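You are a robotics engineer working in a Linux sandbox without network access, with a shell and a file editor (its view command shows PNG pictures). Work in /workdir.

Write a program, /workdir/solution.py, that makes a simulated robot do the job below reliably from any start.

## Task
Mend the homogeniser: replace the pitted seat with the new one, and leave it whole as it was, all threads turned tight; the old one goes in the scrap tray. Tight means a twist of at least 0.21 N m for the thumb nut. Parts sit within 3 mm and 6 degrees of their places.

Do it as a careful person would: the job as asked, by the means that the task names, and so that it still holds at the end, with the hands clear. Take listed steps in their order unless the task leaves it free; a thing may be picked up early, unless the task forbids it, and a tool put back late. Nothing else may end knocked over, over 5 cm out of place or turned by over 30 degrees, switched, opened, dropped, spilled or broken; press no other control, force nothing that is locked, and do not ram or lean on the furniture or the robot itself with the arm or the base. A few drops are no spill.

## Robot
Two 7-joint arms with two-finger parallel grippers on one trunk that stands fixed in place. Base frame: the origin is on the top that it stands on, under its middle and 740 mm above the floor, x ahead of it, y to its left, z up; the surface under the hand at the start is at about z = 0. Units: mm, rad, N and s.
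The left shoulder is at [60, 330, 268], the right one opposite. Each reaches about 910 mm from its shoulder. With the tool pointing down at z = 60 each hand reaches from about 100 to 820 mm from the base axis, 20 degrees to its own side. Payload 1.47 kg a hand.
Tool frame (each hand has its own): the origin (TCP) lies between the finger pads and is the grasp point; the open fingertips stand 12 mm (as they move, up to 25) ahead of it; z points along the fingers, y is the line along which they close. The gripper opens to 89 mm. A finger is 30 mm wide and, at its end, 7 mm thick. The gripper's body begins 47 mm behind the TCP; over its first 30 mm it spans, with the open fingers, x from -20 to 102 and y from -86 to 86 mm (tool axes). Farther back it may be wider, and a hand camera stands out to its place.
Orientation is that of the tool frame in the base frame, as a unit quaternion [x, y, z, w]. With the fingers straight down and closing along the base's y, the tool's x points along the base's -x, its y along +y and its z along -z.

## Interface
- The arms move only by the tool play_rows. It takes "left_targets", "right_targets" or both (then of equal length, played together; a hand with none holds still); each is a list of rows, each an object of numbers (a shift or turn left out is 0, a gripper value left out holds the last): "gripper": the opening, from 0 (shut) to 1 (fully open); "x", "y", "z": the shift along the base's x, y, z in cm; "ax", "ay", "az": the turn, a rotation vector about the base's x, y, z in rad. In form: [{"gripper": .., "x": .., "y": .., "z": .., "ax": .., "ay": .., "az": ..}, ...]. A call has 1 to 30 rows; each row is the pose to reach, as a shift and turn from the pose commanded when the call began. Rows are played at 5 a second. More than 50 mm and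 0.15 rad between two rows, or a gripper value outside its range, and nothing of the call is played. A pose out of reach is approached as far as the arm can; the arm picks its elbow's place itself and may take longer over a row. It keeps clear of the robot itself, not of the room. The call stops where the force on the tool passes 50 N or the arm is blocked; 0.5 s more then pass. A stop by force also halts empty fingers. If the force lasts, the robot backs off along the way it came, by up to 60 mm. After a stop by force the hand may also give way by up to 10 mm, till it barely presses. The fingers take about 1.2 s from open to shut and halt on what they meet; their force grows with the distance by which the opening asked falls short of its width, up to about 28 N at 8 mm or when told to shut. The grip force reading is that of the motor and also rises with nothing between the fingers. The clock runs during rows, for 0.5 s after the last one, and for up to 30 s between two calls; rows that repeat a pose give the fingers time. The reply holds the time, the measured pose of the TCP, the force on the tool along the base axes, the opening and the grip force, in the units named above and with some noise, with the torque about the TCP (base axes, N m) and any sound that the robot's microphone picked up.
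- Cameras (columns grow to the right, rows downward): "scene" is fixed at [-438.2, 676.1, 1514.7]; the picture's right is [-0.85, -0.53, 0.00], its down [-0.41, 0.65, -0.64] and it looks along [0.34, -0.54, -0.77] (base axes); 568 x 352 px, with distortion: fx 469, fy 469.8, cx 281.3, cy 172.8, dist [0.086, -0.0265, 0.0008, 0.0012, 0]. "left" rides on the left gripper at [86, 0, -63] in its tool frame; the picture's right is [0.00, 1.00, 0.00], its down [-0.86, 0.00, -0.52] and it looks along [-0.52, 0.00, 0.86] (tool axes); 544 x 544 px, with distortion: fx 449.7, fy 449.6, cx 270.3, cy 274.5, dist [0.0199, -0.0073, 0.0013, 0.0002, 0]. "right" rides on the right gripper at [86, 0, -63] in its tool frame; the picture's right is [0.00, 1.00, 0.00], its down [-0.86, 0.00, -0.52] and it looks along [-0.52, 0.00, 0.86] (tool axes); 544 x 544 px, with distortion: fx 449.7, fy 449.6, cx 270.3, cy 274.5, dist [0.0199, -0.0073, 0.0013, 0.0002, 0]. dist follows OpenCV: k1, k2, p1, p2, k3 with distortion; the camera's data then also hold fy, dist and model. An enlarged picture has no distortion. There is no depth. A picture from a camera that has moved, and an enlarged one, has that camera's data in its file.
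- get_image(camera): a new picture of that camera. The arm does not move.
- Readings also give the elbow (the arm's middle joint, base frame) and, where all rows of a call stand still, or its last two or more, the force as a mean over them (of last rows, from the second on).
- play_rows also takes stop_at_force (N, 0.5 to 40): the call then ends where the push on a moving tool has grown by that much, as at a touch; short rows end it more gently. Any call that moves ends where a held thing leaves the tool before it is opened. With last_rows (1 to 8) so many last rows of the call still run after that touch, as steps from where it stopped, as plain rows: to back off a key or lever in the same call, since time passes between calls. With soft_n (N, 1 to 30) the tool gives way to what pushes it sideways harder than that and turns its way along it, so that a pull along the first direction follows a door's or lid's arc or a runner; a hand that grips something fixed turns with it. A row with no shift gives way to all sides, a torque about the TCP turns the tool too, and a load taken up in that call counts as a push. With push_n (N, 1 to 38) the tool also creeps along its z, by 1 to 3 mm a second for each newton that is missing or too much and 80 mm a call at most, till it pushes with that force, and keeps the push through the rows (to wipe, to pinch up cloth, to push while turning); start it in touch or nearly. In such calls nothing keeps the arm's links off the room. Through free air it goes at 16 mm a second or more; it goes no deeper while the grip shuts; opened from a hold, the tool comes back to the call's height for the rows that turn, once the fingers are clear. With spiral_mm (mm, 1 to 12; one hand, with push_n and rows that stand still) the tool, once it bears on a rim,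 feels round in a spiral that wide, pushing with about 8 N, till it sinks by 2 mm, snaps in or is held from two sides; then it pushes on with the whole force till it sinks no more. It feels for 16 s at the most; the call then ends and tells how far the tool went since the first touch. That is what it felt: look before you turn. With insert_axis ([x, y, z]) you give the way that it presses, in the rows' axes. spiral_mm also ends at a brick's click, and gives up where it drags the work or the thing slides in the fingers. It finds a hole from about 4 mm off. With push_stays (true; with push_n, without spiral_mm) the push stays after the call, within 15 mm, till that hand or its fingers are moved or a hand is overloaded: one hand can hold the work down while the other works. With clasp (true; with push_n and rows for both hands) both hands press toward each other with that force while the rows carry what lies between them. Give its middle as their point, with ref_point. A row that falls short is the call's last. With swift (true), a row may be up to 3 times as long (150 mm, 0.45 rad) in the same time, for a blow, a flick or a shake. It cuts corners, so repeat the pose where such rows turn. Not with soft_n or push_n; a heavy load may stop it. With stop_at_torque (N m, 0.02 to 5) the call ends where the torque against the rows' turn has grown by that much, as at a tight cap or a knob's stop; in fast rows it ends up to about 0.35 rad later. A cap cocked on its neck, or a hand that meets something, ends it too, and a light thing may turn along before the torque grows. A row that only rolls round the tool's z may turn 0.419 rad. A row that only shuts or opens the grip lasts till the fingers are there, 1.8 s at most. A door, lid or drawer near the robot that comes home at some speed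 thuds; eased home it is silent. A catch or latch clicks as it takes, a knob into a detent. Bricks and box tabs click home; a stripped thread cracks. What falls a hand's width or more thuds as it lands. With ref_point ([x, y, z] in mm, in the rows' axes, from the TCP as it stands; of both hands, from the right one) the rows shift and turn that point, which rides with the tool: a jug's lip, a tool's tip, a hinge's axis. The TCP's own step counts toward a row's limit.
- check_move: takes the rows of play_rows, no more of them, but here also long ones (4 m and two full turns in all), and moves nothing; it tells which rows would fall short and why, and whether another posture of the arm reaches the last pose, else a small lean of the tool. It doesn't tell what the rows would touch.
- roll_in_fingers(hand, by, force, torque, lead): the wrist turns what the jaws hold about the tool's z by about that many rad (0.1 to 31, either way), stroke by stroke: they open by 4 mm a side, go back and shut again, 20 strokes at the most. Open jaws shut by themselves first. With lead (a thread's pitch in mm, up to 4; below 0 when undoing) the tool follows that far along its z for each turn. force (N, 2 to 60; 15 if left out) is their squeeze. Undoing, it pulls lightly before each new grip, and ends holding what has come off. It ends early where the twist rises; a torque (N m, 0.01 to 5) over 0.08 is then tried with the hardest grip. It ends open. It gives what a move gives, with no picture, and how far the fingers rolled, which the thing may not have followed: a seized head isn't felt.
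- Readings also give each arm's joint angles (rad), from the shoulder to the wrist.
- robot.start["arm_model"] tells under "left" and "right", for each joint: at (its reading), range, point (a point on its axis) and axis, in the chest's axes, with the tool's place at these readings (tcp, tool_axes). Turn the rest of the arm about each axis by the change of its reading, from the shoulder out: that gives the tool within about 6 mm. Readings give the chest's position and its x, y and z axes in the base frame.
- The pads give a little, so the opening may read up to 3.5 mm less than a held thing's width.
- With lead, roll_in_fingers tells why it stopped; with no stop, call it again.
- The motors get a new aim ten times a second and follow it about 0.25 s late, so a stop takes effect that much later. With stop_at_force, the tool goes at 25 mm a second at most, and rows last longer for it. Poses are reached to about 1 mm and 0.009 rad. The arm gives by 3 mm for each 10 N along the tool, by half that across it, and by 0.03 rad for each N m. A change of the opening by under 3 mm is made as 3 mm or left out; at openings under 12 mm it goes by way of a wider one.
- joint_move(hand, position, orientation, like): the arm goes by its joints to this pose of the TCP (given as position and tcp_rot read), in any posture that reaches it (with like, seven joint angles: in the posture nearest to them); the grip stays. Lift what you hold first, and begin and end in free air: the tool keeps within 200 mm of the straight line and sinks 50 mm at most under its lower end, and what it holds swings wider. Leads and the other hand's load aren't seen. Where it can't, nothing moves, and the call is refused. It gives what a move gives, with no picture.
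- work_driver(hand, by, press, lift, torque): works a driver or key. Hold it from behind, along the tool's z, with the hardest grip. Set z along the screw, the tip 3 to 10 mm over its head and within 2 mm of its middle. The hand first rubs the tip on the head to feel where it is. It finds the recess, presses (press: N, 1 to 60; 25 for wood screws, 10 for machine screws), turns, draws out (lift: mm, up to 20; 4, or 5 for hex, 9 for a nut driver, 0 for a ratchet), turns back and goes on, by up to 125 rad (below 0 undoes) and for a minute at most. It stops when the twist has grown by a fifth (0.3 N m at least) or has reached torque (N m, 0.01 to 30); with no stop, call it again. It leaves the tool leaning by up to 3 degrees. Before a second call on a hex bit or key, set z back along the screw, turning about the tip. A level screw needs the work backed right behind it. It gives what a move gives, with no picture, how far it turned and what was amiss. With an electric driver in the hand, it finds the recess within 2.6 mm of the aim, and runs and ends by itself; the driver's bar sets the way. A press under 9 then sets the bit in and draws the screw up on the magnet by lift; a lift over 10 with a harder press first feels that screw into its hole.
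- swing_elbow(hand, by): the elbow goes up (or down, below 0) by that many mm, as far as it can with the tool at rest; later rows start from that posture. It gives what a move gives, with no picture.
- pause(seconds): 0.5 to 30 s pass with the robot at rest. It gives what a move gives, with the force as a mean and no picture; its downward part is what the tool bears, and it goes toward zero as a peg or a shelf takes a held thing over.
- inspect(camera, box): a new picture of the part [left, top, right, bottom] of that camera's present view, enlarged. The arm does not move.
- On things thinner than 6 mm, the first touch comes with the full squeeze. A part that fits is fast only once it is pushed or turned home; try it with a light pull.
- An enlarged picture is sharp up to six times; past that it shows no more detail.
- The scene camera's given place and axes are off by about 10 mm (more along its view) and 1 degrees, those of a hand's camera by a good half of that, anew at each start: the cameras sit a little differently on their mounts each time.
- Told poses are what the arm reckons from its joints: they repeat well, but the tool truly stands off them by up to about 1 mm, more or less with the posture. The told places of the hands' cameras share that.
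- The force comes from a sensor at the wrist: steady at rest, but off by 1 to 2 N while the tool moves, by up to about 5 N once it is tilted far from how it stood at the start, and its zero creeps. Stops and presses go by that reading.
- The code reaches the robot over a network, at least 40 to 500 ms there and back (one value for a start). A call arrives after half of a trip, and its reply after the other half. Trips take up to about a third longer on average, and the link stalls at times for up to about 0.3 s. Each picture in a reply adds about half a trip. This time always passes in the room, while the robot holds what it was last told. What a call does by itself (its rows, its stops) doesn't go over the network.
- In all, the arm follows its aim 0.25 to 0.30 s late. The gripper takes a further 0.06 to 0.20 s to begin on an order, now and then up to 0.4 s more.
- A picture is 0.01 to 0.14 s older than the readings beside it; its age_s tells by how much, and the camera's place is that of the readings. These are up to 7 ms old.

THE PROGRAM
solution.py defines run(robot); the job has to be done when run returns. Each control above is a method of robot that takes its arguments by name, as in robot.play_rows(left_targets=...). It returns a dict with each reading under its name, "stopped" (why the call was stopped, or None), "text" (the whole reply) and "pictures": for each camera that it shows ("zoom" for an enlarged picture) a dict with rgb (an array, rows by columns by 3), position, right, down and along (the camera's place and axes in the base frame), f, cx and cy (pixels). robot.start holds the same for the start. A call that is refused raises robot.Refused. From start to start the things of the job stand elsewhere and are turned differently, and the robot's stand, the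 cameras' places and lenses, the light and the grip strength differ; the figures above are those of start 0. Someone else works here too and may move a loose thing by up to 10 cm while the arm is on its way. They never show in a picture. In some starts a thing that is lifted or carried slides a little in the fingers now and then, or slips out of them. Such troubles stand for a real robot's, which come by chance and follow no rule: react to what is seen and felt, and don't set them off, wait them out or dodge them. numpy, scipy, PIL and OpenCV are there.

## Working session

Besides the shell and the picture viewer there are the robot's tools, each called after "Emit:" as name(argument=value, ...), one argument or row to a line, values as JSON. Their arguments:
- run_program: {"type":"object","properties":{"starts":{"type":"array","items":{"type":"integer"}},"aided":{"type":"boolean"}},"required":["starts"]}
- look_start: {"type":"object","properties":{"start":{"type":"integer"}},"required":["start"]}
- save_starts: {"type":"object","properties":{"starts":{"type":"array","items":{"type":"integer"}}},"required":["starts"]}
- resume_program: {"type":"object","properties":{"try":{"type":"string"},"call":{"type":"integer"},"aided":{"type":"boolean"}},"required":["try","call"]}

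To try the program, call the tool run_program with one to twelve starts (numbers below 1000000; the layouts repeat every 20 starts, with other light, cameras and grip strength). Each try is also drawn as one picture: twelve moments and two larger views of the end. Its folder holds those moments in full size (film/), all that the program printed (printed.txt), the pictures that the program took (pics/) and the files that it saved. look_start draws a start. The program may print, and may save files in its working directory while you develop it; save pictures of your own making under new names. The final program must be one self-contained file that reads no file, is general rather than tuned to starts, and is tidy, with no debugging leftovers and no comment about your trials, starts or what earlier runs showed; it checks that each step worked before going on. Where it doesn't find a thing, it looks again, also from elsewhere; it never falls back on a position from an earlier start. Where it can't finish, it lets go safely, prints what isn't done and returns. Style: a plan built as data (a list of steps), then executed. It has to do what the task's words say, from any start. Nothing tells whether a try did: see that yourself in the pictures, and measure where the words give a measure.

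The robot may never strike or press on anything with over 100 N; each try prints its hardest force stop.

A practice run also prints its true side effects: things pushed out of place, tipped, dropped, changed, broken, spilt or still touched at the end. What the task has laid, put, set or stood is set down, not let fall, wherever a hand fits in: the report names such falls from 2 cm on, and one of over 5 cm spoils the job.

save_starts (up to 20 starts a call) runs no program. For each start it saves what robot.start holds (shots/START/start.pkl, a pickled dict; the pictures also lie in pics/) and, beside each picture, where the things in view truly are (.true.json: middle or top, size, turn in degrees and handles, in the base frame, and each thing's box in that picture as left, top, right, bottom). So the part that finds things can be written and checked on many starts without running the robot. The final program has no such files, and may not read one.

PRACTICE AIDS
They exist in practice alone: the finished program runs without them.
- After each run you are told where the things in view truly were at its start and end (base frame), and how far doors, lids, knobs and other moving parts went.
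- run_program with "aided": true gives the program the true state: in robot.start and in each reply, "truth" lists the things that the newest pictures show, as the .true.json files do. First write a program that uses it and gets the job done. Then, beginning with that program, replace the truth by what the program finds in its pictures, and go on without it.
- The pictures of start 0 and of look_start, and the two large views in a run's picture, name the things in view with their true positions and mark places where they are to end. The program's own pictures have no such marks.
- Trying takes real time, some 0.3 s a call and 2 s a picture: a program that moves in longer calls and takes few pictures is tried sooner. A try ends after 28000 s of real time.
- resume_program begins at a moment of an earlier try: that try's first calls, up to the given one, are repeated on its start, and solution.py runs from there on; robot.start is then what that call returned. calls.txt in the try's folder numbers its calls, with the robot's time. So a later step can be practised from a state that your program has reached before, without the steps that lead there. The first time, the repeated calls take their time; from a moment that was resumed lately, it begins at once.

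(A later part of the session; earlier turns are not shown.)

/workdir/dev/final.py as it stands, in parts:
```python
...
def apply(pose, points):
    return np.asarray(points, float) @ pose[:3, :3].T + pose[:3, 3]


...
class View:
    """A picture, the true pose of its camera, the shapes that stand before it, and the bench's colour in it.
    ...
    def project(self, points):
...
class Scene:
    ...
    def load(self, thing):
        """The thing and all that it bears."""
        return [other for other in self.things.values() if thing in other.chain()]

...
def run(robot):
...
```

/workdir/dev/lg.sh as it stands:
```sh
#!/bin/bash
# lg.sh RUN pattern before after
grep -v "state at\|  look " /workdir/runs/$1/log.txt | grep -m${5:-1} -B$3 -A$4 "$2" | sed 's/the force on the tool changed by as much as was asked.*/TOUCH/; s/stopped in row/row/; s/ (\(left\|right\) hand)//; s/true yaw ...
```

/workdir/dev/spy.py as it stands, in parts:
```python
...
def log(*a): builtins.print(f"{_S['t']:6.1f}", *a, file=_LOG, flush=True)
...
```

Emit:
run_program(
  starts=[80,81,82,83,84,85,86,87,88,89],
  aided=false,
)

```text
start 80: the program ran to its end; ended at 1256 s after 588 calls; force stops 0; side effects: none; picture: runs/044_start80/film.png
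truly, at the start (base frame, mm): homogeniser block middle [173.0, -30.0, 61.0], turned -128.0 degrees; valve guide middle [173.0, -30.0, 44.0], turned -128.0 degrees; valve plunger middle [173.0, -30.0, 77.0], turned -128.0 degrees; valve spring middle [173.0, -30.0, 82.0], turned -129.0 degrees; yoke middle [173.0, -30.0, 100.0], turned -128.0 degrees; thumb nut middle [198.0, 1.0, 114.0], turned -128.0 degrees; thumb nut middle [148.0, -62.0, 114.0], turned -128.0 degrees; leaflet middle [481.0, -296.0, 133.0], turned -94.0 degrees; wipes pack middle [585.0, -670.0, 38.0], turned -90.0 degrees; scrap tray middle [295.0, -658.0, 9.0], turned -81.0 degrees; glove pack middle [585.0, 270.0, 38.0], turned -90.0 degrees
truly, at the end (base frame, mm): homogeniser block middle [173.0, -30.0, 61.0], turned -128.0 degrees; new seat middle [173.0, -30.0, 33.0], turned 172.0 degrees; valve guide middle [173.0, -30.0, 44.0], turned -128.0 degrees; valve plunger middle [173.0, -30.0, 77.0], turned -128.0 degrees; valve spring middle [173.0, -30.0, 82.0], turned -129.0 degrees; yoke middle [173.0, -31.0, 100.0], turned -129.0 degrees; thumb nut middle [198.0, 1.0, 114.0], turned -60.0 degrees; thumb nut middle [148.0, -62.0, 114.0], turned 155.0 degrees; pitted seat middle [297.0, -659.0, 13.0], turned 129.0 degrees; scrap top [295.0, -658.0, 4.0], turned -81.0 degrees; scrap tray middle [295.0, -658.0, 9.0], turned -81.0 degrees; wipes pack middle [585.0, -670.0, 38.0], turned -90.0 degrees
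1256 The homogeniser is mended.

start 81: the program ran to its end; ended at 1256 s after 624 calls; force stops 0; side effects: none; picture: runs/044_start81/film.png
truly, at the start (base frame, mm): homogeniser block middle [298.0, -115.0, 61.0], turned -74.0 degrees; new seat middle [348.0, 299.0, 13.0], turned -88.0 degrees; valve guide middle [298.0, -115.0, 44.0], turned -74.0 degrees; valve plunger middle [298.0, -115.0, 77.0], turned -74.0 degrees; valve spring middle [298.0, -115.0, 82.0], turned -74.0 degrees; yoke middle [298.0, -115.0, 100.0], turned -73.0 degrees; thumb nut middle [287.0, -77.0, 114.0], turned -74.0 degrees; thumb nut middle [309.0, -154.0, 114.0], turned -74.0 degrees; scrap top [330.0, -428.0, 4.0], turned -103.0 degrees; leaflet middle [521.0, -72.0, 133.0], turned -83.0 degrees; scrap tray middle [330.0, -428.0, 9.0], turned -103.0 degrees; wipes pack middle [635.0, -520.0, 38.0], turned -90.0 degrees
truly, at the end (base frame, mm): homogeniser block middle [298.0, -115.0, 61.0], turned -74.0 degrees; new seat middle [298.0, -115.0, 33.0], turned -5.0 degrees; valve guide middle [298.0, -114.0, 44.0], turned -74.0 degrees; valve plunger middle [299.0, -114.0, 77.0], turned -74.0 degrees; valve spring middle [299.0, -114.0, 82.0], turned -74.0 degrees; yoke middle [298.0, -116.0, 100.0], turned -74.0 degrees; thumb nut middle [287.0, -77.0, 114.0], turned 0.0 degrees; thumb nut middle [309.0, -154.0, 114.0], turned -102.0 degrees; pitted seat middle [332.0, -429.0, 13.0], turned 166.0 degrees; scrap top [330.0, -428.0, 4.0], turned -103.0 degrees; scrap tray middle [330.0, -428.0, 9.0], turned -103.0 degrees
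600 fit new seat: the new seat slipped out of the fingers
1256 The homogeniser is mended.

start 82: the program ran to its end; ended at 1100 s after 566 calls; force stops 0; side effects: none; picture: runs/044_start82/film.png
truly, at the start (base frame, mm): homogeniser block middle [289.0, -150.0, 61.0], turned -115.0 degrees; valve guide middle [289.0, -150.0, 44.0], turned -115.0 degrees; valve plunger middle [289.0, -150.0, 77.0], turned -115.0 degrees; valve spring middle [289.0, -150.0, 82.0], turned -115.0 degrees; yoke middle [289.0, -150.0, 100.0], turned -115.0 degrees; thumb nut middle [306.0, -114.0, 114.0], turned -115.0 degrees; thumb nut middle [272.0, -186.0, 114.0], turned -115.0 degrees; scrap top [328.0, -466.0, 4.0], turned -99.0 degrees; leaflet middle [505.0, -133.0, 133.0], turned -89.0 degrees; wipes pack middle [585.0, -570.0, 38.0], turned -90.0 degrees; scrap tray middle [328.0, -466.0, 9.0], turned -99.0 degrees
truly, at the end (base frame, mm): homogeniser block middle [289.0, -150.0, 61.0], turned -115.0 degrees; new seat middle [288.0, -150.0, 33.0], turned 155.0 degrees; valve guide middle [289.0, -149.0, 44.0], turned -115.0 degrees; valve plunger middle [289.0, -149.0, 77.0], turned -115.0 degrees; valve spring middle [290.0, -149.0, 82.0], turned -115.0 degrees; yoke middle [289.0, -149.0, 100.0], turned -115.0 degrees; thumb nut middle [306.0, -114.0, 114.0], turned -51.0 degrees; thumb nut middle [272.0, -186.0, 114.0], turned -157.0 degrees; pitted seat middle [323.0, -467.0, 13.0], turned 141.0 degrees; scrap top [328.0, -466.0, 4.0], turned -99.0 degrees; scrap tray middle [328.0, -466.0, 9.0], turned -99.0 degrees; wipes pack middle [585.0, -570.0, 38.0], turned -90.0 degrees
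1100 The homogeniser is mended.

start 83: the program ran to its end; ended at 1036 s after 553 calls; force stops 0; side effects: none; picture: runs/044_start83/film.png
truly, at the start (base frame, mm): homogeniser block middle [334.0, -244.0, 61.0], turned -123.0 degrees; valve guide middle [334.0, -244.0, 44.0], turned -123.0 degrees; valve plunger middle [334.0, -244.0, 77.0], turned -123.0 degrees; yoke middle [334.0, -244.0, 100.0], turned -123.0 degrees; thumb nut middle [356.0, -211.0, 114.0], turned -123.0 degrees; thumb nut middle [312.0, -277.0, 114.0], turned -123.0 degrees; scrap top [372.0, -533.0, 4.0], turned -64.0 degrees; scrap tray middle [372.0, -533.0, 9.0], turned -64.0 degrees; leaflet middle [583.0, -127.0, 133.0], turned -98.0 degrees; wipes pack middle [635.0, -620.0, 38.0], turned -90.0 degrees; spares tray middle [357.0, 235.0, 9.0], turned -88.0 degrees
truly, at the end (base frame, mm): homogeniser block middle [334.0, -244.0, 61.0], turned -123.0 degrees; valve guide middle [334.0, -243.0, 44.0], turned -123.0 degrees; valve plunger middle [334.0, -243.0, 77.0], turned -123.0 degrees; valve spring middle [334.0, -243.0, 82.0], turned -124.0 degrees; yoke middle [334.0, -243.0, 100.0], turned -124.0 degrees; thumb nut middle [355.0, -210.0, 114.0], turned -151.0 degrees; thumb nut middle [312.0, -277.0, 114.0], turned 119.0 degrees; pitted seat middle [374.0, -534.0, 13.0], turned 147.0 degrees; scrap top [372.0, -533.0, 4.0], turned -64.0 degrees; scrap tray middle [372.0, -533.0, 9.0], turned -64.0 degrees
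1036 The homogeniser is mended.

start 84: the program ran to its end; ended at 1146 s after 591 calls; force stops 0; side effects: none; picture: runs/044_start84/film.png
truly, at the start (base frame, mm): homogeniser block middle [326.0, -195.0, 61.0], turned -59.0 degrees; new seat middle [348.0, 379.0, 13.0], turned -90.0 degrees; valve guide middle [326.0, -195.0, 44.0], turned -59.0 degrees; valve plunger middle [326.0, -195.0, 77.0], turned -59.0 degrees; valve spring middle [326.0, -195.0, 82.0], turned -59.0 degrees; yoke middle [326.0, -195.0, 100.0], turned -59.0 degrees; thumb nut middle [305.0, -161.0, 114.0], turned -59.0 degrees; thumb nut middle [347.0, -230.0, 114.0], turned -59.0 degrees; scrap top [376.0, -442.0, 4.0], turned -55.0 degrees; leaflet middle [552.0, 26.0, 133.0], turned -86.0 degrees; scrap tray middle [376.0, -442.0, 9.0], turned -55.0 degrees
truly, at the end (base frame, mm): homogeniser block middle [326.0, -195.0, 61.0], turned -59.0 degrees; new seat middle [326.0, -196.0, 33.0], turned -148.0 degrees; valve guide middle [327.0, -195.0, 44.0], turned -59.0 degrees; valve plunger middle [326.0, -196.0, 77.0], turned -59.0 degrees; valve spring middle [327.0, -195.0, 82.0], turned -59.0 degrees; yoke middle [326.0, -196.0, 100.0], turned -59.0 degrees; thumb nut middle [305.0, -161.0, 114.0], turned -128.0 degrees; thumb nut middle [347.0, -230.0, 114.0], turned -97.0 degrees; pitted seat middle [376.0, -442.0, 13.0], turned 1.0 degrees; scrap top [376.0, -442.0, 4.0], turned -55.0 degrees; scrap tray middle [376.0, -442.0, 9.0], turned -55.0 degrees
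460 scrap pitted seat: the pitted seat slipped out of the fingers
1146 The homogeniser is mended.

start 85: the program ran to its end; ended at 1236 s after 583 calls; force stops 0; side effects: none; picture: runs/044_start85/film.png
truly, at the start (base frame, mm): homogeniser block middle [184.0, 57.0, 61.0], turned -148.0 degrees; new seat middle [387.0, 200.0, 13.0], turned -108.0 degrees; valve guide middle [184.0, 57.0, 44.0], turned -148.0 degrees; valve plunger middle [184.0, 57.0, 77.0], turned -148.0 degrees; valve spring middle [184.0, 57.0, 82.0], turned -148.0 degrees; yoke middle [184.0, 57.0, 100.0], turned -147.0 degrees; thumb nut middle [218.0, 79.0, 114.0], turned -148.0 degrees; thumb nut middle [150.0, 36.0, 114.0], turned -148.0 degrees; scrap top [334.0, -519.0, 4.0], turned -59.0 degrees; spares tray middle [394.0, 198.0, 9.0], turned -108.0 degrees; leaflet middle [589.0, -225.0, 133.0], turned -87.0 degrees; glove pack middle [635.0, 320.0, 38.0], turned -90.0 degrees
truly, at the end (base frame, mm): homogeniser block middle [184.0, 57.0, 61.0], turned -148.0 degrees; valve guide middle [185.0, 57.0, 44.0], turned -148.0 degrees; valve plunger middle [185.0, 57.0, 77.0], turned -148.0 degrees; valve spring middle [185.0, 57.0, 82.0], turned -148.0 degrees; yoke middle [184.0, 58.0, 100.0], turned -148.0 degrees; thumb nut middle [218.0, 78.0, 114.0], turned -6.0 degrees; thumb nut middle [150.0, 36.0, 114.0], turned 153.0 degrees; pitted seat middle [335.0, -519.0, 13.0], turned 151.0 degrees; scrap top [334.0, -519.0, 4.0], turned -59.0 degrees; scrap tray middle [334.0, -519.0, 9.0], turned -59.0 degrees
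778 fit second nut: the fingers missed the second nut
1236 The homogeniser is mended.

start 86: the program ran to its end; ended at 1053 s after 559 calls; force stops 0; side effects: none; picture: runs/044_start86/film.png
truly, at the start (base frame, mm): homogeniser block middle [223.0, -121.0, 61.0], turned -91.0 degrees; new seat middle [331.0, 217.0, 13.0], turned -93.0 degrees; valve guide middle [223.0, -121.0, 44.0], turned -91.0 degrees; valve plunger middle [223.0, -121.0, 77.0], turned -91.0 degrees; yoke middle [223.0, -121.0, 100.0], turned -91.0 degrees; thumb nut middle [224.0, -81.0, 114.0], turned -91.0 degrees; thumb nut middle [222.0, -161.0, 114.0], turned -91.0 degrees; leaflet middle [496.0, -107.0, 133.0], turned -94.0 degrees; scrap tray middle [272.0, -617.0, 9.0], turned -109.0 degrees; wipes pack middle [585.0, -620.0, 38.0], turned -90.0 degrees; spares tray middle [339.0, 217.0, 9.0], turned -93.0 degrees
truly, at the end (base frame, mm): homogeniser block middle [222.0, -122.0, 61.0], turned -92.0 degrees; new seat middle [222.0, -122.0, 33.0], turned -151.0 degrees; valve guide middle [222.0, -122.0, 44.0], turned -93.0 degrees; valve plunger middle [223.0, -122.0, 77.0], turned -91.0 degrees; yoke middle [223.0, -121.0, 100.0], turned -92.0 degrees; thumb nut middle [224.0, -82.0, 114.0], turned 92.0 degrees; thumb nut middle [221.0, -162.0, 114.0], turned -46.0 degrees; pitted seat middle [273.0, -618.0, 13.0], turned 131.0 degrees; scrap top [272.0, -618.0, 4.0], turned -109.0 degrees; scrap tray middle [272.0, -618.0, 9.0], turned -109.0 degrees; wipes pack middle [585.0, -620.0, 38.0], turned -90.0 degrees
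1053 The homogeniser is mended.

start 87: the program ran to its end; ended at 1178 s after 564 calls; force stops 0; side effects: none; picture: runs/044_start87/film.png
truly, at the start (base frame, mm): homogeniser block middle [336.0, -179.0, 61.0], turned -136.0 degrees; new seat middle [373.0, 222.0, 13.0], turned -91.0 degrees; valve guide middle [336.0, -179.0, 44.0], turned -136.0 degrees; valve plunger middle [337.0, -179.0, 77.0], turned -136.0 degrees; valve spring middle [337.0, -179.0, 82.0], turned -136.0 degrees; yoke middle [337.0, -179.0, 100.0], turned -136.0 degrees; thumb nut middle [365.0, -151.0, 114.0], turned -136.0 degrees; thumb nut middle [308.0, -207.0, 114.0], turned -136.0 degrees; scrap top [347.0, -598.0, 4.0], turned -123.0 degrees; scrap tray middle [347.0, -598.0, 9.0], turned -123.0 degrees; leaflet middle [598.0, -262.0, 133.0], turned -89.0 degrees; wipes pack middle [635.0, -670.0, 38.0], turned -90.0 degrees; spares tray middle [381.0, 221.0, 9.0], turned -91.0 degrees
truly, at the end (base frame, mm): homogeniser block middle [336.0, -179.0, 61.0], turned -136.0 degrees; new seat middle [336.0, -179.0, 33.0], turned -150.0 degrees; valve guide middle [336.0, -179.0, 44.0], turned -136.0 degrees; valve plunger middle [337.0, -178.0, 77.0], turned -136.0 degrees; yoke middle [337.0, -179.0, 100.0], turned -136.0 degrees; thumb nut middle [365.0, -151.0, 114.0], turned 61.0 degrees; thumb nut middle [308.0, -207.0, 114.0], turned 9.0 degrees; pitted seat middle [348.0, -600.0, 13.0], turned 147.0 degrees; scrap top [347.0, -599.0, 4.0], turned -123.0 degrees; scrap tray middle [347.0, -599.0, 9.0], turned -123.0 degrees
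611 fit new seat: the new seat slipped out of the fingers
1178 The homogeniser is mended.

start 88: the program ran to its end; ended at 1052 s after 554 calls; force stops 0; side effects: none; picture: runs/044_start88/film.png
truly, at the start (base frame, mm): homogeniser block middle [325.0, 252.0, 61.0], turned -95.0 degrees; new seat middle [372.0, 560.0, 13.0], turned -92.0 degrees; valve guide middle [325.0, 252.0, 44.0], turned -95.0 degrees; valve plunger middle [325.0, 252.0, 77.0], turned -95.0 degrees; valve spring middle [325.0, 252.0, 82.0], turned -95.0 degrees; yoke middle [325.0, 252.0, 100.0], turned -95.0 degrees; thumb nut middle [328.0, 291.0, 114.0], turned -95.0 degrees; thumb nut middle [321.0, 212.0, 114.0], turned -95.0 degrees; scrap top [317.0, -265.0, 4.0], turned -84.0 degrees; spares tray middle [380.0, 559.0, 9.0], turned -92.0 degrees; leaflet middle [555.0, 217.0, 133.0], turned -87.0 degrees; glove pack middle [635.0, 620.0, 38.0], turned -90.0 degrees
truly, at the end (base frame, mm): homogeniser block middle [324.0, 252.0, 61.0], turned -95.0 degrees; valve guide middle [325.0, 251.0, 44.0], turned -94.0 degrees; valve plunger middle [325.0, 252.0, 77.0], turned -94.0 degrees; valve spring middle [325.0, 252.0, 82.0], turned -94.0 degrees; yoke middle [324.0, 251.0, 100.0], turned -95.0 degrees; thumb nut middle [328.0, 292.0, 114.0], turned 50.0 degrees; thumb nut middle [321.0, 212.0, 114.0], turned 129.0 degrees; pitted seat middle [319.0, -264.0, 13.0], turned -175.0 degrees; scrap top [318.0, -265.0, 4.0], turned -84.0 degrees; spares tray middle [380.0, 559.0, 9.0], turned -92.0 degrees; folded blue t-shirt middle [149.0, -712.0, 29.0], turned -89.0 degrees; folded blue t-shirt middle [156.0, -709.0, 9.0], turned -91.0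 degrees
1052 The homogeniser is mended.

start 89: the program ran to its end; ended at 1529 s after 646 calls; force stops 0; side effects: none; picture: runs/044_start89/film.png
truly, at the start (base frame, mm): homogeniser block middle [256.0, -240.0, 61.0], turned -93.0 degrees; new seat middle [312.0, 273.0, 13.0], turned -90.0 degrees; valve guide middle [256.0, -240.0, 44.0], turned -93.0 degrees; valve plunger middle [256.0, -240.0, 77.0], turned -93.0 degrees; yoke middle [256.0, -240.0, 100.0], turned -92.0 degrees; thumb nut middle [258.0, -200.0, 114.0], turned -93.0 degrees; thumb nut middle [254.0, -280.0, 114.0], turned -93.0 degrees; scrap top [283.0, -561.0, 4.0], turned -106.0 degrees; scrap tray middle [283.0, -561.0, 9.0], turned -106.0 degrees; leaflet middle [503.0, -150.0, 133.0], turned -110.0 degrees; wipes pack middle [585.0, -620.0, 38.0], turned -90.0 degrees
truly, at the end (base frame, mm): homogeniser block middle [256.0, -240.0, 61.0], turned -93.0 degrees; new seat middle [256.0, -240.0, 33.0], turned 127.0 degrees; valve guide middle [257.0, -240.0, 44.0], turned -93.0 degrees; valve plunger middle [257.0, -239.0, 77.0], turned -93.0 degrees; yoke middle [257.0, -240.0, 100.0], turned -93.0 degrees; thumb nut middle [258.0, -200.0, 114.0], turned -20.0 degrees; thumb nut middle [254.0, -280.0, 114.0], turned 71.0 degrees; pitted seat middle [284.0, -563.0, 13.0], turned 134.0 degrees; scrap top [283.0, -562.0, 4.0], turned -106.0 degrees; scrap tray middle [283.0, -562.0, 9.0], turned -106.0 degrees; wipes pack middle [585.0, -620.0, 38.0], turned -90.0 degrees
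658 fit new seat: the new seat slipped out of the fingers
1529 The homogeniser is mended.
```

```bash
cd /workdir; for r in 81 87 89; do echo "== $r"; W=170 dev/lg.sh 044_start$r "slipped out" 4 22 | grep -v CHECK; done
```

```text
== 81
 592.7 #302 l play8 [347.4,298.6,35.5] h1 F[0.3,-0.2,0.4] Tz0.01 g41.6 J[3,-9,3,166,2,24,6] 
 594.2 #303 l play1 [347.3,298.7,36.2] h1 F[0.5,-0.1,0.4] Tz0.01 g23.9 J[3,-9,3,166,2,24,6] 
 596.1 #304 l play6 [347.3,298.9,62.4] h1 F[0.4,-0.1,-0.5] Tz0.01 g23.9 J[3,-16,3,165,2,31,6] 
 600.0 #306 l play30 [251.5,57.3,74.5] h-14 F[0.1,-0.1,0.3] Tz0.02 g0.0 J[26,-10,30,156,10,34,34] row 16: the held thing left the tool; the commanded pose is now the 
 600.0 PRINT fit new seat: the new seat slipped out of the fingers
 600.0 STEP free_hand cpu 92
 601.7 #307 l play1 [251.4,57.6,74.2] h-14 F[0.1,-0.2,0.2] Tz0.02 g40.1 J[26,-10,30,156,10,34,34] 
 604.4 #308 l play10 [250.9,57.5,190.5] h-14 F[0.2,-0.2,0.0] Tz0.01 g40.1 J[28,-27,25,147,13,59,30] 
 604.4 STEP fit new seat cpu 92
 611.3 #310 l play30 [329.6,620.8,400.3] h0 F[0.1,0.1,-0.1] Tz0.01 g40.1 J[11,-22,-45,103,-15,93,-33] 
 618.3 #312 r play30 [262.1,-39.5,175.9] h65 F[-0.7,0.1,0.5] Tz0.0 g41.6 J[37,-20,18,145,7,54,-15] 
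 620.1 #313 r play6 [251.0,58.2,129.7] h76 F[-1.0,0.1,0.7] Tz0.01 g41.6 J[39,1,25,133,-1,46,-11] 
 620.1 see new seat 0.19 (232.8,-44.3,0.0 y-13.7 t0.0) 
 620.1 see new seat 0.19 (230.6,64.5,12.0 y100.3 t90.0) 
 620.1 see new seat 0.60 (250.8,79.6,12.0 y-13.7 t1.3) 
 620.1 see new seat 0.00 
 636.1 #316 r play8 [250.1,80.1,129.6] h46 F[-0.8,0.1,0.8] Tz0.01 g41.6 J[41,5,24,129,-3,47,21] 
 636.1 see new seat 0.23 (166.4,-76.0,0.0 y-13.7 t0.0) 
 636.1 see new seat 0.37 (249.2,69.9,12.0 y95.5 t90.0) 
 636.1 see new seat 0.68 (250.9,79.2,12.0 y-13.7 t1.1) 
 636.1 see new seat 0.00 
 652.9 #319 r play1 [250.1,80.1,129.7] h46 F[-0.4,0.2,0.7] Tz0.01 g47.7 J[41,5,24,129,-3,47,22] 
 654.1 #320 r play3 [249.5,79.2,63.2] h46 F[-0.8,-0.2,0.5] Tz0.01 g47.7 J[42,13,23,132,-9,37,26] 
 656.4 #321 r play8 [250.3,79.5,44.5] h46 F[-0.7,0.0,0.9] Tz0.01 g47.7 J[43,16,22,132,-11,34,27] 
 657.9 #322 r play1 [250.3,79.4,44.4] h46 F[-0.7,-0.1,0.9] Tz0.0 g23.9 J[43,16,22,132,-11,34,27] 
 659.3 #323 r play4 [250.0,79.3,62.4] h46 F[-0.8,0.1,-0.1] Tz0.0 g23.9 J[42,14,23,132,-9,36,26] 
 663.3 #326 r play14 [319.4,39.9,62.4] h90 F[-0.7,0.2,0.4] Tz0.01 g23.9 J[30,14,25,132,-10,36,-27] 
== 87
 603.5 #285 l play8 [373.4,220.8,36.6] h-31 F[0.9,0.4,0.5] Tz0.01 g42.3 J[1,-2,19,157,2,25,-13] 
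 605.2 #286 l play1 [373.1,220.8,36.4] h-31 F[0.6,0.2,0.4] Tz0.01 g23.6 J[1,-2,19,157,2,25,-13] 
 607.3 #287 l play6 [373.6,220.8,62.5] h-31 F[0.7,0.4,-0.1] Tz0.0 g23.6 J[2,-8,18,157,5,30,-16] 
 611.4 #289 l play30 [233.4,101.9,66.2] h-100 F[0.7,0.4,0.2] Tz0.0 g0.0 J[30,-19,26,165,15,32,-57] row 15: the held thing left the tool; the commanded pose is now the 
 611.4 PRINT fit new seat: the new seat slipped out of the fingers
 611.4 STEP free_hand cpu 86
 613.3 #290 l play1 [233.3,101.8,66.1] h-99 F[0.8,0.5,0.2] Tz0.01 g40.0 J[30,-19,26,165,15,32,-57] 
 616.5 #291 l play11 [233.0,102.2,189.9] h-99 F[0.7,0.5,0.3] Tz0.0 g40.0 J[32,-37,19,155,13,62,-58] 
 616.5 STEP fit new seat cpu 86
 623.9 #293 l play30 [350.2,507.6,365.2] h-41 F[0.7,0.4,0.4] Tz0.0 g40.0 J[-4,-29,-20,119,-9,88,-62] 
 627.0 #294 l play11 [329.1,620.3,400.0] h-0 F[0.7,0.6,0.4] Tz0.01 g40.0 J[-14,-17,-27,104,-8,91,-41] 
 634.4 #296 r play30 [250.9,-34.7,187.9] h40 F[0.1,-0.4,0.6] Tz-0.01 g41.7 J[16,-26,38,143,18,59,1] 
 637.0 #297 r play8 [232.6,102.2,130.3] h50 F[0.0,0.0,0.4] Tz-0.02 g41.7 J[15,11,55,126,-12,48,27] 
 637.0 see new seat 0.68 (250.7,121.6,-0.0 y-99.7 t0.0) 
 637.0 see new seat 0.00 
 640.1 #300 r play2 [250.6,121.4,130.3] h50 F[-0.2,-0.3,0.7] Tz-0.01 g41.7 J[18,17,52,120,-17,51,30] 
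 640.1 see new seat 0.72 (250.8,120.9,0.0 y-99.7 t0.0) 
 640.1 see new seat 0.00 
 642.9 #303 r play1 [250.3,120.4,130.1] h50 F[-0.2,-0.1,0.7] Tz-0.01 g41.7 J[18,17,52,120,-17,50,30] 
 644.6 #304 r play4 [250.3,120.8,52.0] h50 F[-1.0,-0.3,1.0] Tz-0.02 g41.7 J[25,27,43,123,-28,41,37] 
 647.1 #305 r play8 [250.3,120.7,32.7] h50 F[-0.4,-0.2,0.9] Tz-0.01 g41.7 J[27,29,41,123,-31,39,39] 
 648.8 #306 r play1 [250.5,120.8,32.9] h50 F[-0.4,0.0,1.1] Tz-0.01 g24.0 J[26,29,41,123,-31,39,39] 
 651.0 #307 r play7 [250.0,120.3,62.9] h50 F[-0.3,0.1,0.2] Tz-0.02 g24.0 J[24,25,45,123,-26,42,36] 
 656.3 #309 r play20 [335.3,-180.8,161.1] h44 F[0.2,-0.4,0.0] Tz-0.02 g23.6 J[-2,-30,30,153,17,55,-30] 
 656.3 see block 0.73 (336.4,-179.4,0.0 y44.3 t0.0) 
 656.3 see new seat 0.85 (335.4,-180.8,126.3 y44.0 t0.3) HELD
 659.0 #311 r play1 [336.0,-180.0,162.9] h44 F[-0.6,-0.3,0.2] Tz-0.01 g23.6 J[-2,-30,30,153,18,55,-30] 
== 89
 649.6 #286 l play8 [312.7,272.3,36.7] h-1 F[-0.4,-0.4,-0.2] Tz0.0 g42.5 J[10,-16,3,171,3,24,10] ['head pan, tilt: [-0.326, 1.052]']
 651.4 #287 l play1 [312.7,272.3,36.8] h-1 F[-0.3,-0.3,-0.2] Tz0.01 g24.2 J[10,-16,3,171,3,24,10] ['head pan, tilt: [-0.326, 1.052]']
 653.5 #288 l play6 [312.4,272.1,62.7] h-1 F[-0.3,0.0,-0.7] Tz0.0 g24.2 J[10,-23,3,171,3,32,10] ['head pan, tilt: [-0.326, 1.052]']
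 657.8 #290 l play30 [281.9,7.0,75.1] h-49 F[-0.4,-0.6,-0.1] Tz-0.01 g0.0 J[33,1,22,144,-1,34,7] row 15: the held thing left the tool; the commanded pose is now the ['hea
 657.8 PRINT fit new seat: the new seat slipped out of the fingers
 657.8 STEP free_hand cpu 91
 659.6 #291 l play1 [282.0,6.8,75.2] h-49 F[0.0,-0.6,0.0] Tz-0.01 g40.2 J[33,1,22,144,-1,34,7] ['head pan, tilt: [-0.326, 1.052]']
 662.6 #292 l play10 [282.0,7.0,190.7] h-49 F[-0.4,-0.1,-0.1] Tz0.01 g40.2 J[34,-13,21,136,6,56,2] ['head pan, tilt: [-0.326, 1.052]']
 662.6 STEP fit new seat cpu 91
 670.1 #294 l play30 [326.3,580.6,394.1] h-0 F[-0.3,0.0,-0.3] Tz-0.01 g40.2 J[6,-27,-36,109,-15,93,-28] ['head pan, tilt: [-0.326, 1.052]']
 671.4 #295 l play2 [328.8,619.9,400.7] h-0 F[-0.6,-0.4,-0.3] Tz0.0 g40.2 J[6,-21,-42,103,-14,93,-35] ['head pan, tilt: [-0.326, 1.052]']
 678.9 #297 r play30 [285.8,-51.2,171.5] h38 F[0.5,0.1,-0.4] Tz0.0 g41.7 J[32,-18,19,144,7,54,8] ['head pan, tilt: [-0.326, 1.052]']
 680.6 #298 r play4 [281.3,7.0,129.4] h41 F[0.1,0.0,-0.2] Tz0.01 g41.7 J[33,-5,24,139,3,45,13] ['head pan, tilt: [-0.326, 1.052]']
 680.6 see new seat 0.29 (297.6,69.7,-0.0 y-48.8 t0.0) 
 680.6 see new seat 0.46 (304.7,72.4,12.0 y-161.8 t90.0) 
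 680.6 see new seat 0.07 (108.6,-86.4,30.4 y51.2 t66.2) 
 680.6 see new seat 0.00 
 697.2 #301 r play4 [299.4,65.6,129.4] h56 F[0.8,0.2,0.0] Tz-0.01 g41.7 J[34,7,25,127,-4,47,6] ['head pan, tilt: [-0.326, 1.052]']
 697.2 see new seat 0.33 (297.8,68.2,0.0 y-161.8 t0.0) 
 697.2 see new seat 0.45 (284.0,68.2,12.0 y168.4 t90.0) 
 697.2 see new seat 0.17 (155.1,-60.5,35.7 y37.8 t35.4) 
 697.2 see new seat 0.00 
 714.0 #304 r play24 [297.8,57.2,129.9] h-38 F[0.7,0.6,0.1] Tz0.05 g47.6 J[32,6,19,129,24,49,72] ['head pan, tilt: [-0.326, 1.052]']
 715.6 #305 r play3 [297.9,58.2,58.9] h-38 F[0.5,0.5,0.1] Tz0.03 g47.6 J[33,15,19,131,25,38,69] ['head pan, tilt: [-0.326, 1.052]']
 718.9 #306 r play12 [297.5,57.7,29.5] h-38 F[0.2,0.3,0.0] Tz0.02 g47.6 J[33,20,19,131,25,33,68] ['head pan, tilt: [-0.326, 1.052]']
 720.9 #307 r play1 [297.7,57.7,29.7] h-38 F[0.2,0.2,0.2] Tz0.02 g17.9 J[33,19,19,131,25,33,68] ['head pan, tilt: [-0.326, 1.052]']
 723.3 #308 r play7 [297.4,57.6,59.7] h-38 F[0.4,0.5,-0.7] Tz0.04 g17.9 J[33,15,19,131,25,38,69] ['head pan, tilt: [-0.326, 1.052]']
```

View /workdir/runs/044_start89/film.png

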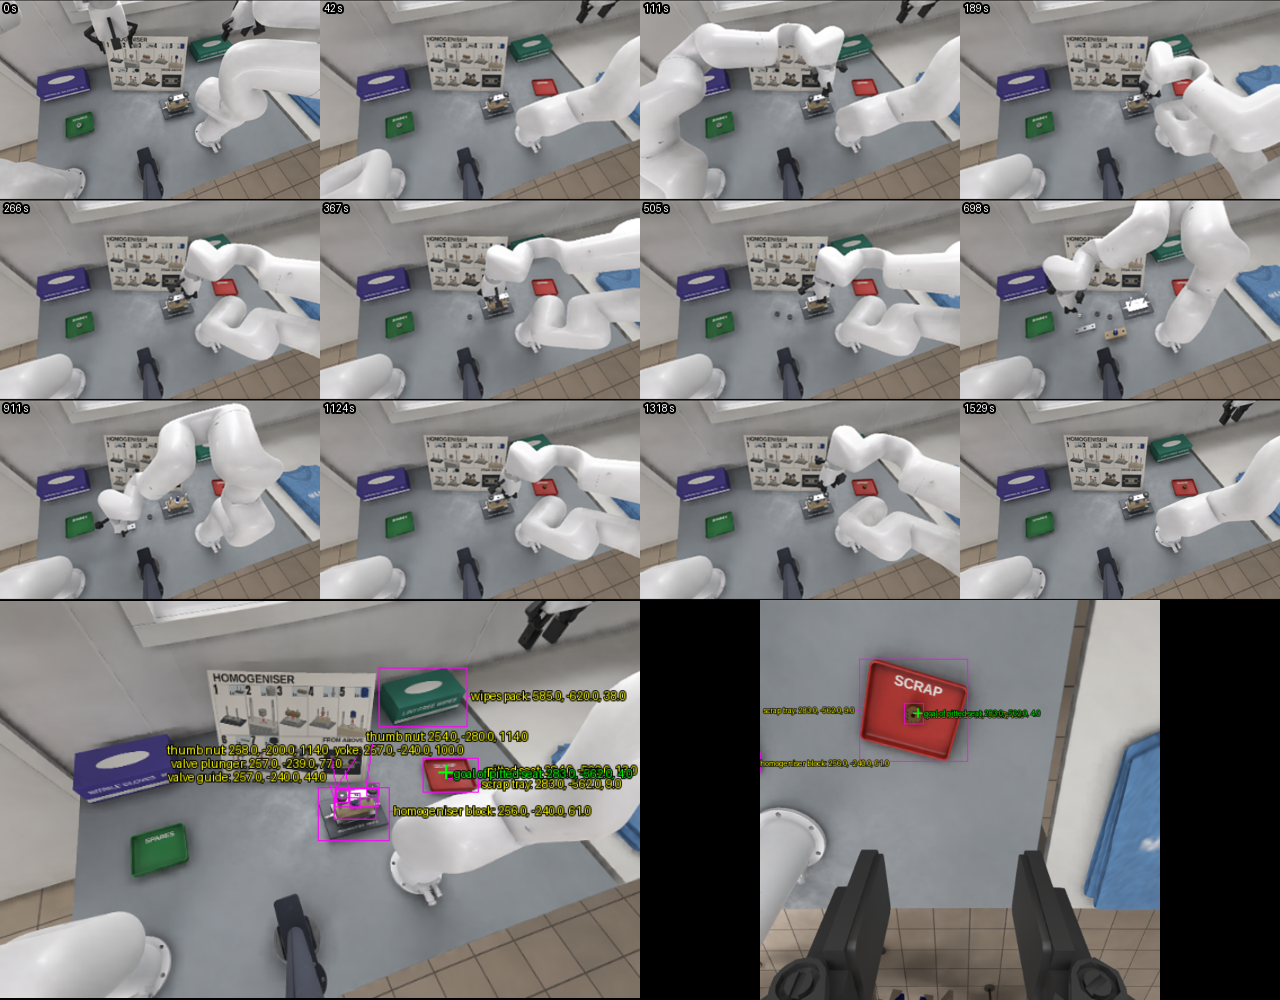

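```bash
cd /workdir; cat > /tmp/s.py <<'E'
import pickle,numpy as np,cv2,sys
sys.path.insert(0,'/workdir/dev')
import final as F
def crops(run,name='new seat',tmin=0,tmax=1e9):
    out=[]
    for s in pickle.load(open(f'runs/{run}/log.pkl','rb')):
        fs=[f for f in s['fits'] if f[0]==name and f[1] is not None]
        if not fs or not tmin<s['t']<tmax: continue
        f=max(fs,key=lambda f:f[2])
        if f[2]<0.4: continue
        v=F.View(s['pic'],s['cam'],white=s['white']); c=F.apply(f[1],[0,0,9]); u,w=v.project(c)
        r=int(20*450/np.linalg.norm(c-v.eye)); im=cv2.getRectSubPix(np.ascontiguousarray(s['pic']['rgb'][...,::-1]).astype(np.uint8),(2*r,2*r),(float(u),float(w)))
        im=cv2.resize(im,(220,220),interpolation=cv2.INTER_CUBIC)
        T=s['truth'].get(name); lab=f"{run[2:]} {s['t']:.0f} "+(f"T{T[0]['tilt']}" if T else '')
        cv2.putText(im,lab,(2,12),0,0.42,(0,255,255),1); out.append(im)
    return out
ims=crops('044_start89')[:12]+crops('043_start2')[-12:]
while len(ims)%6: ims.append(np.zeros_like(ims[0]))
cv2.imwrite('/tmp/seat.png',np.vstack([np.hstack(ims[i:i+6]) for i in range(0,len(ims),6)]))
E
python3 /tmp/s.py
```

```text
(no output)
```

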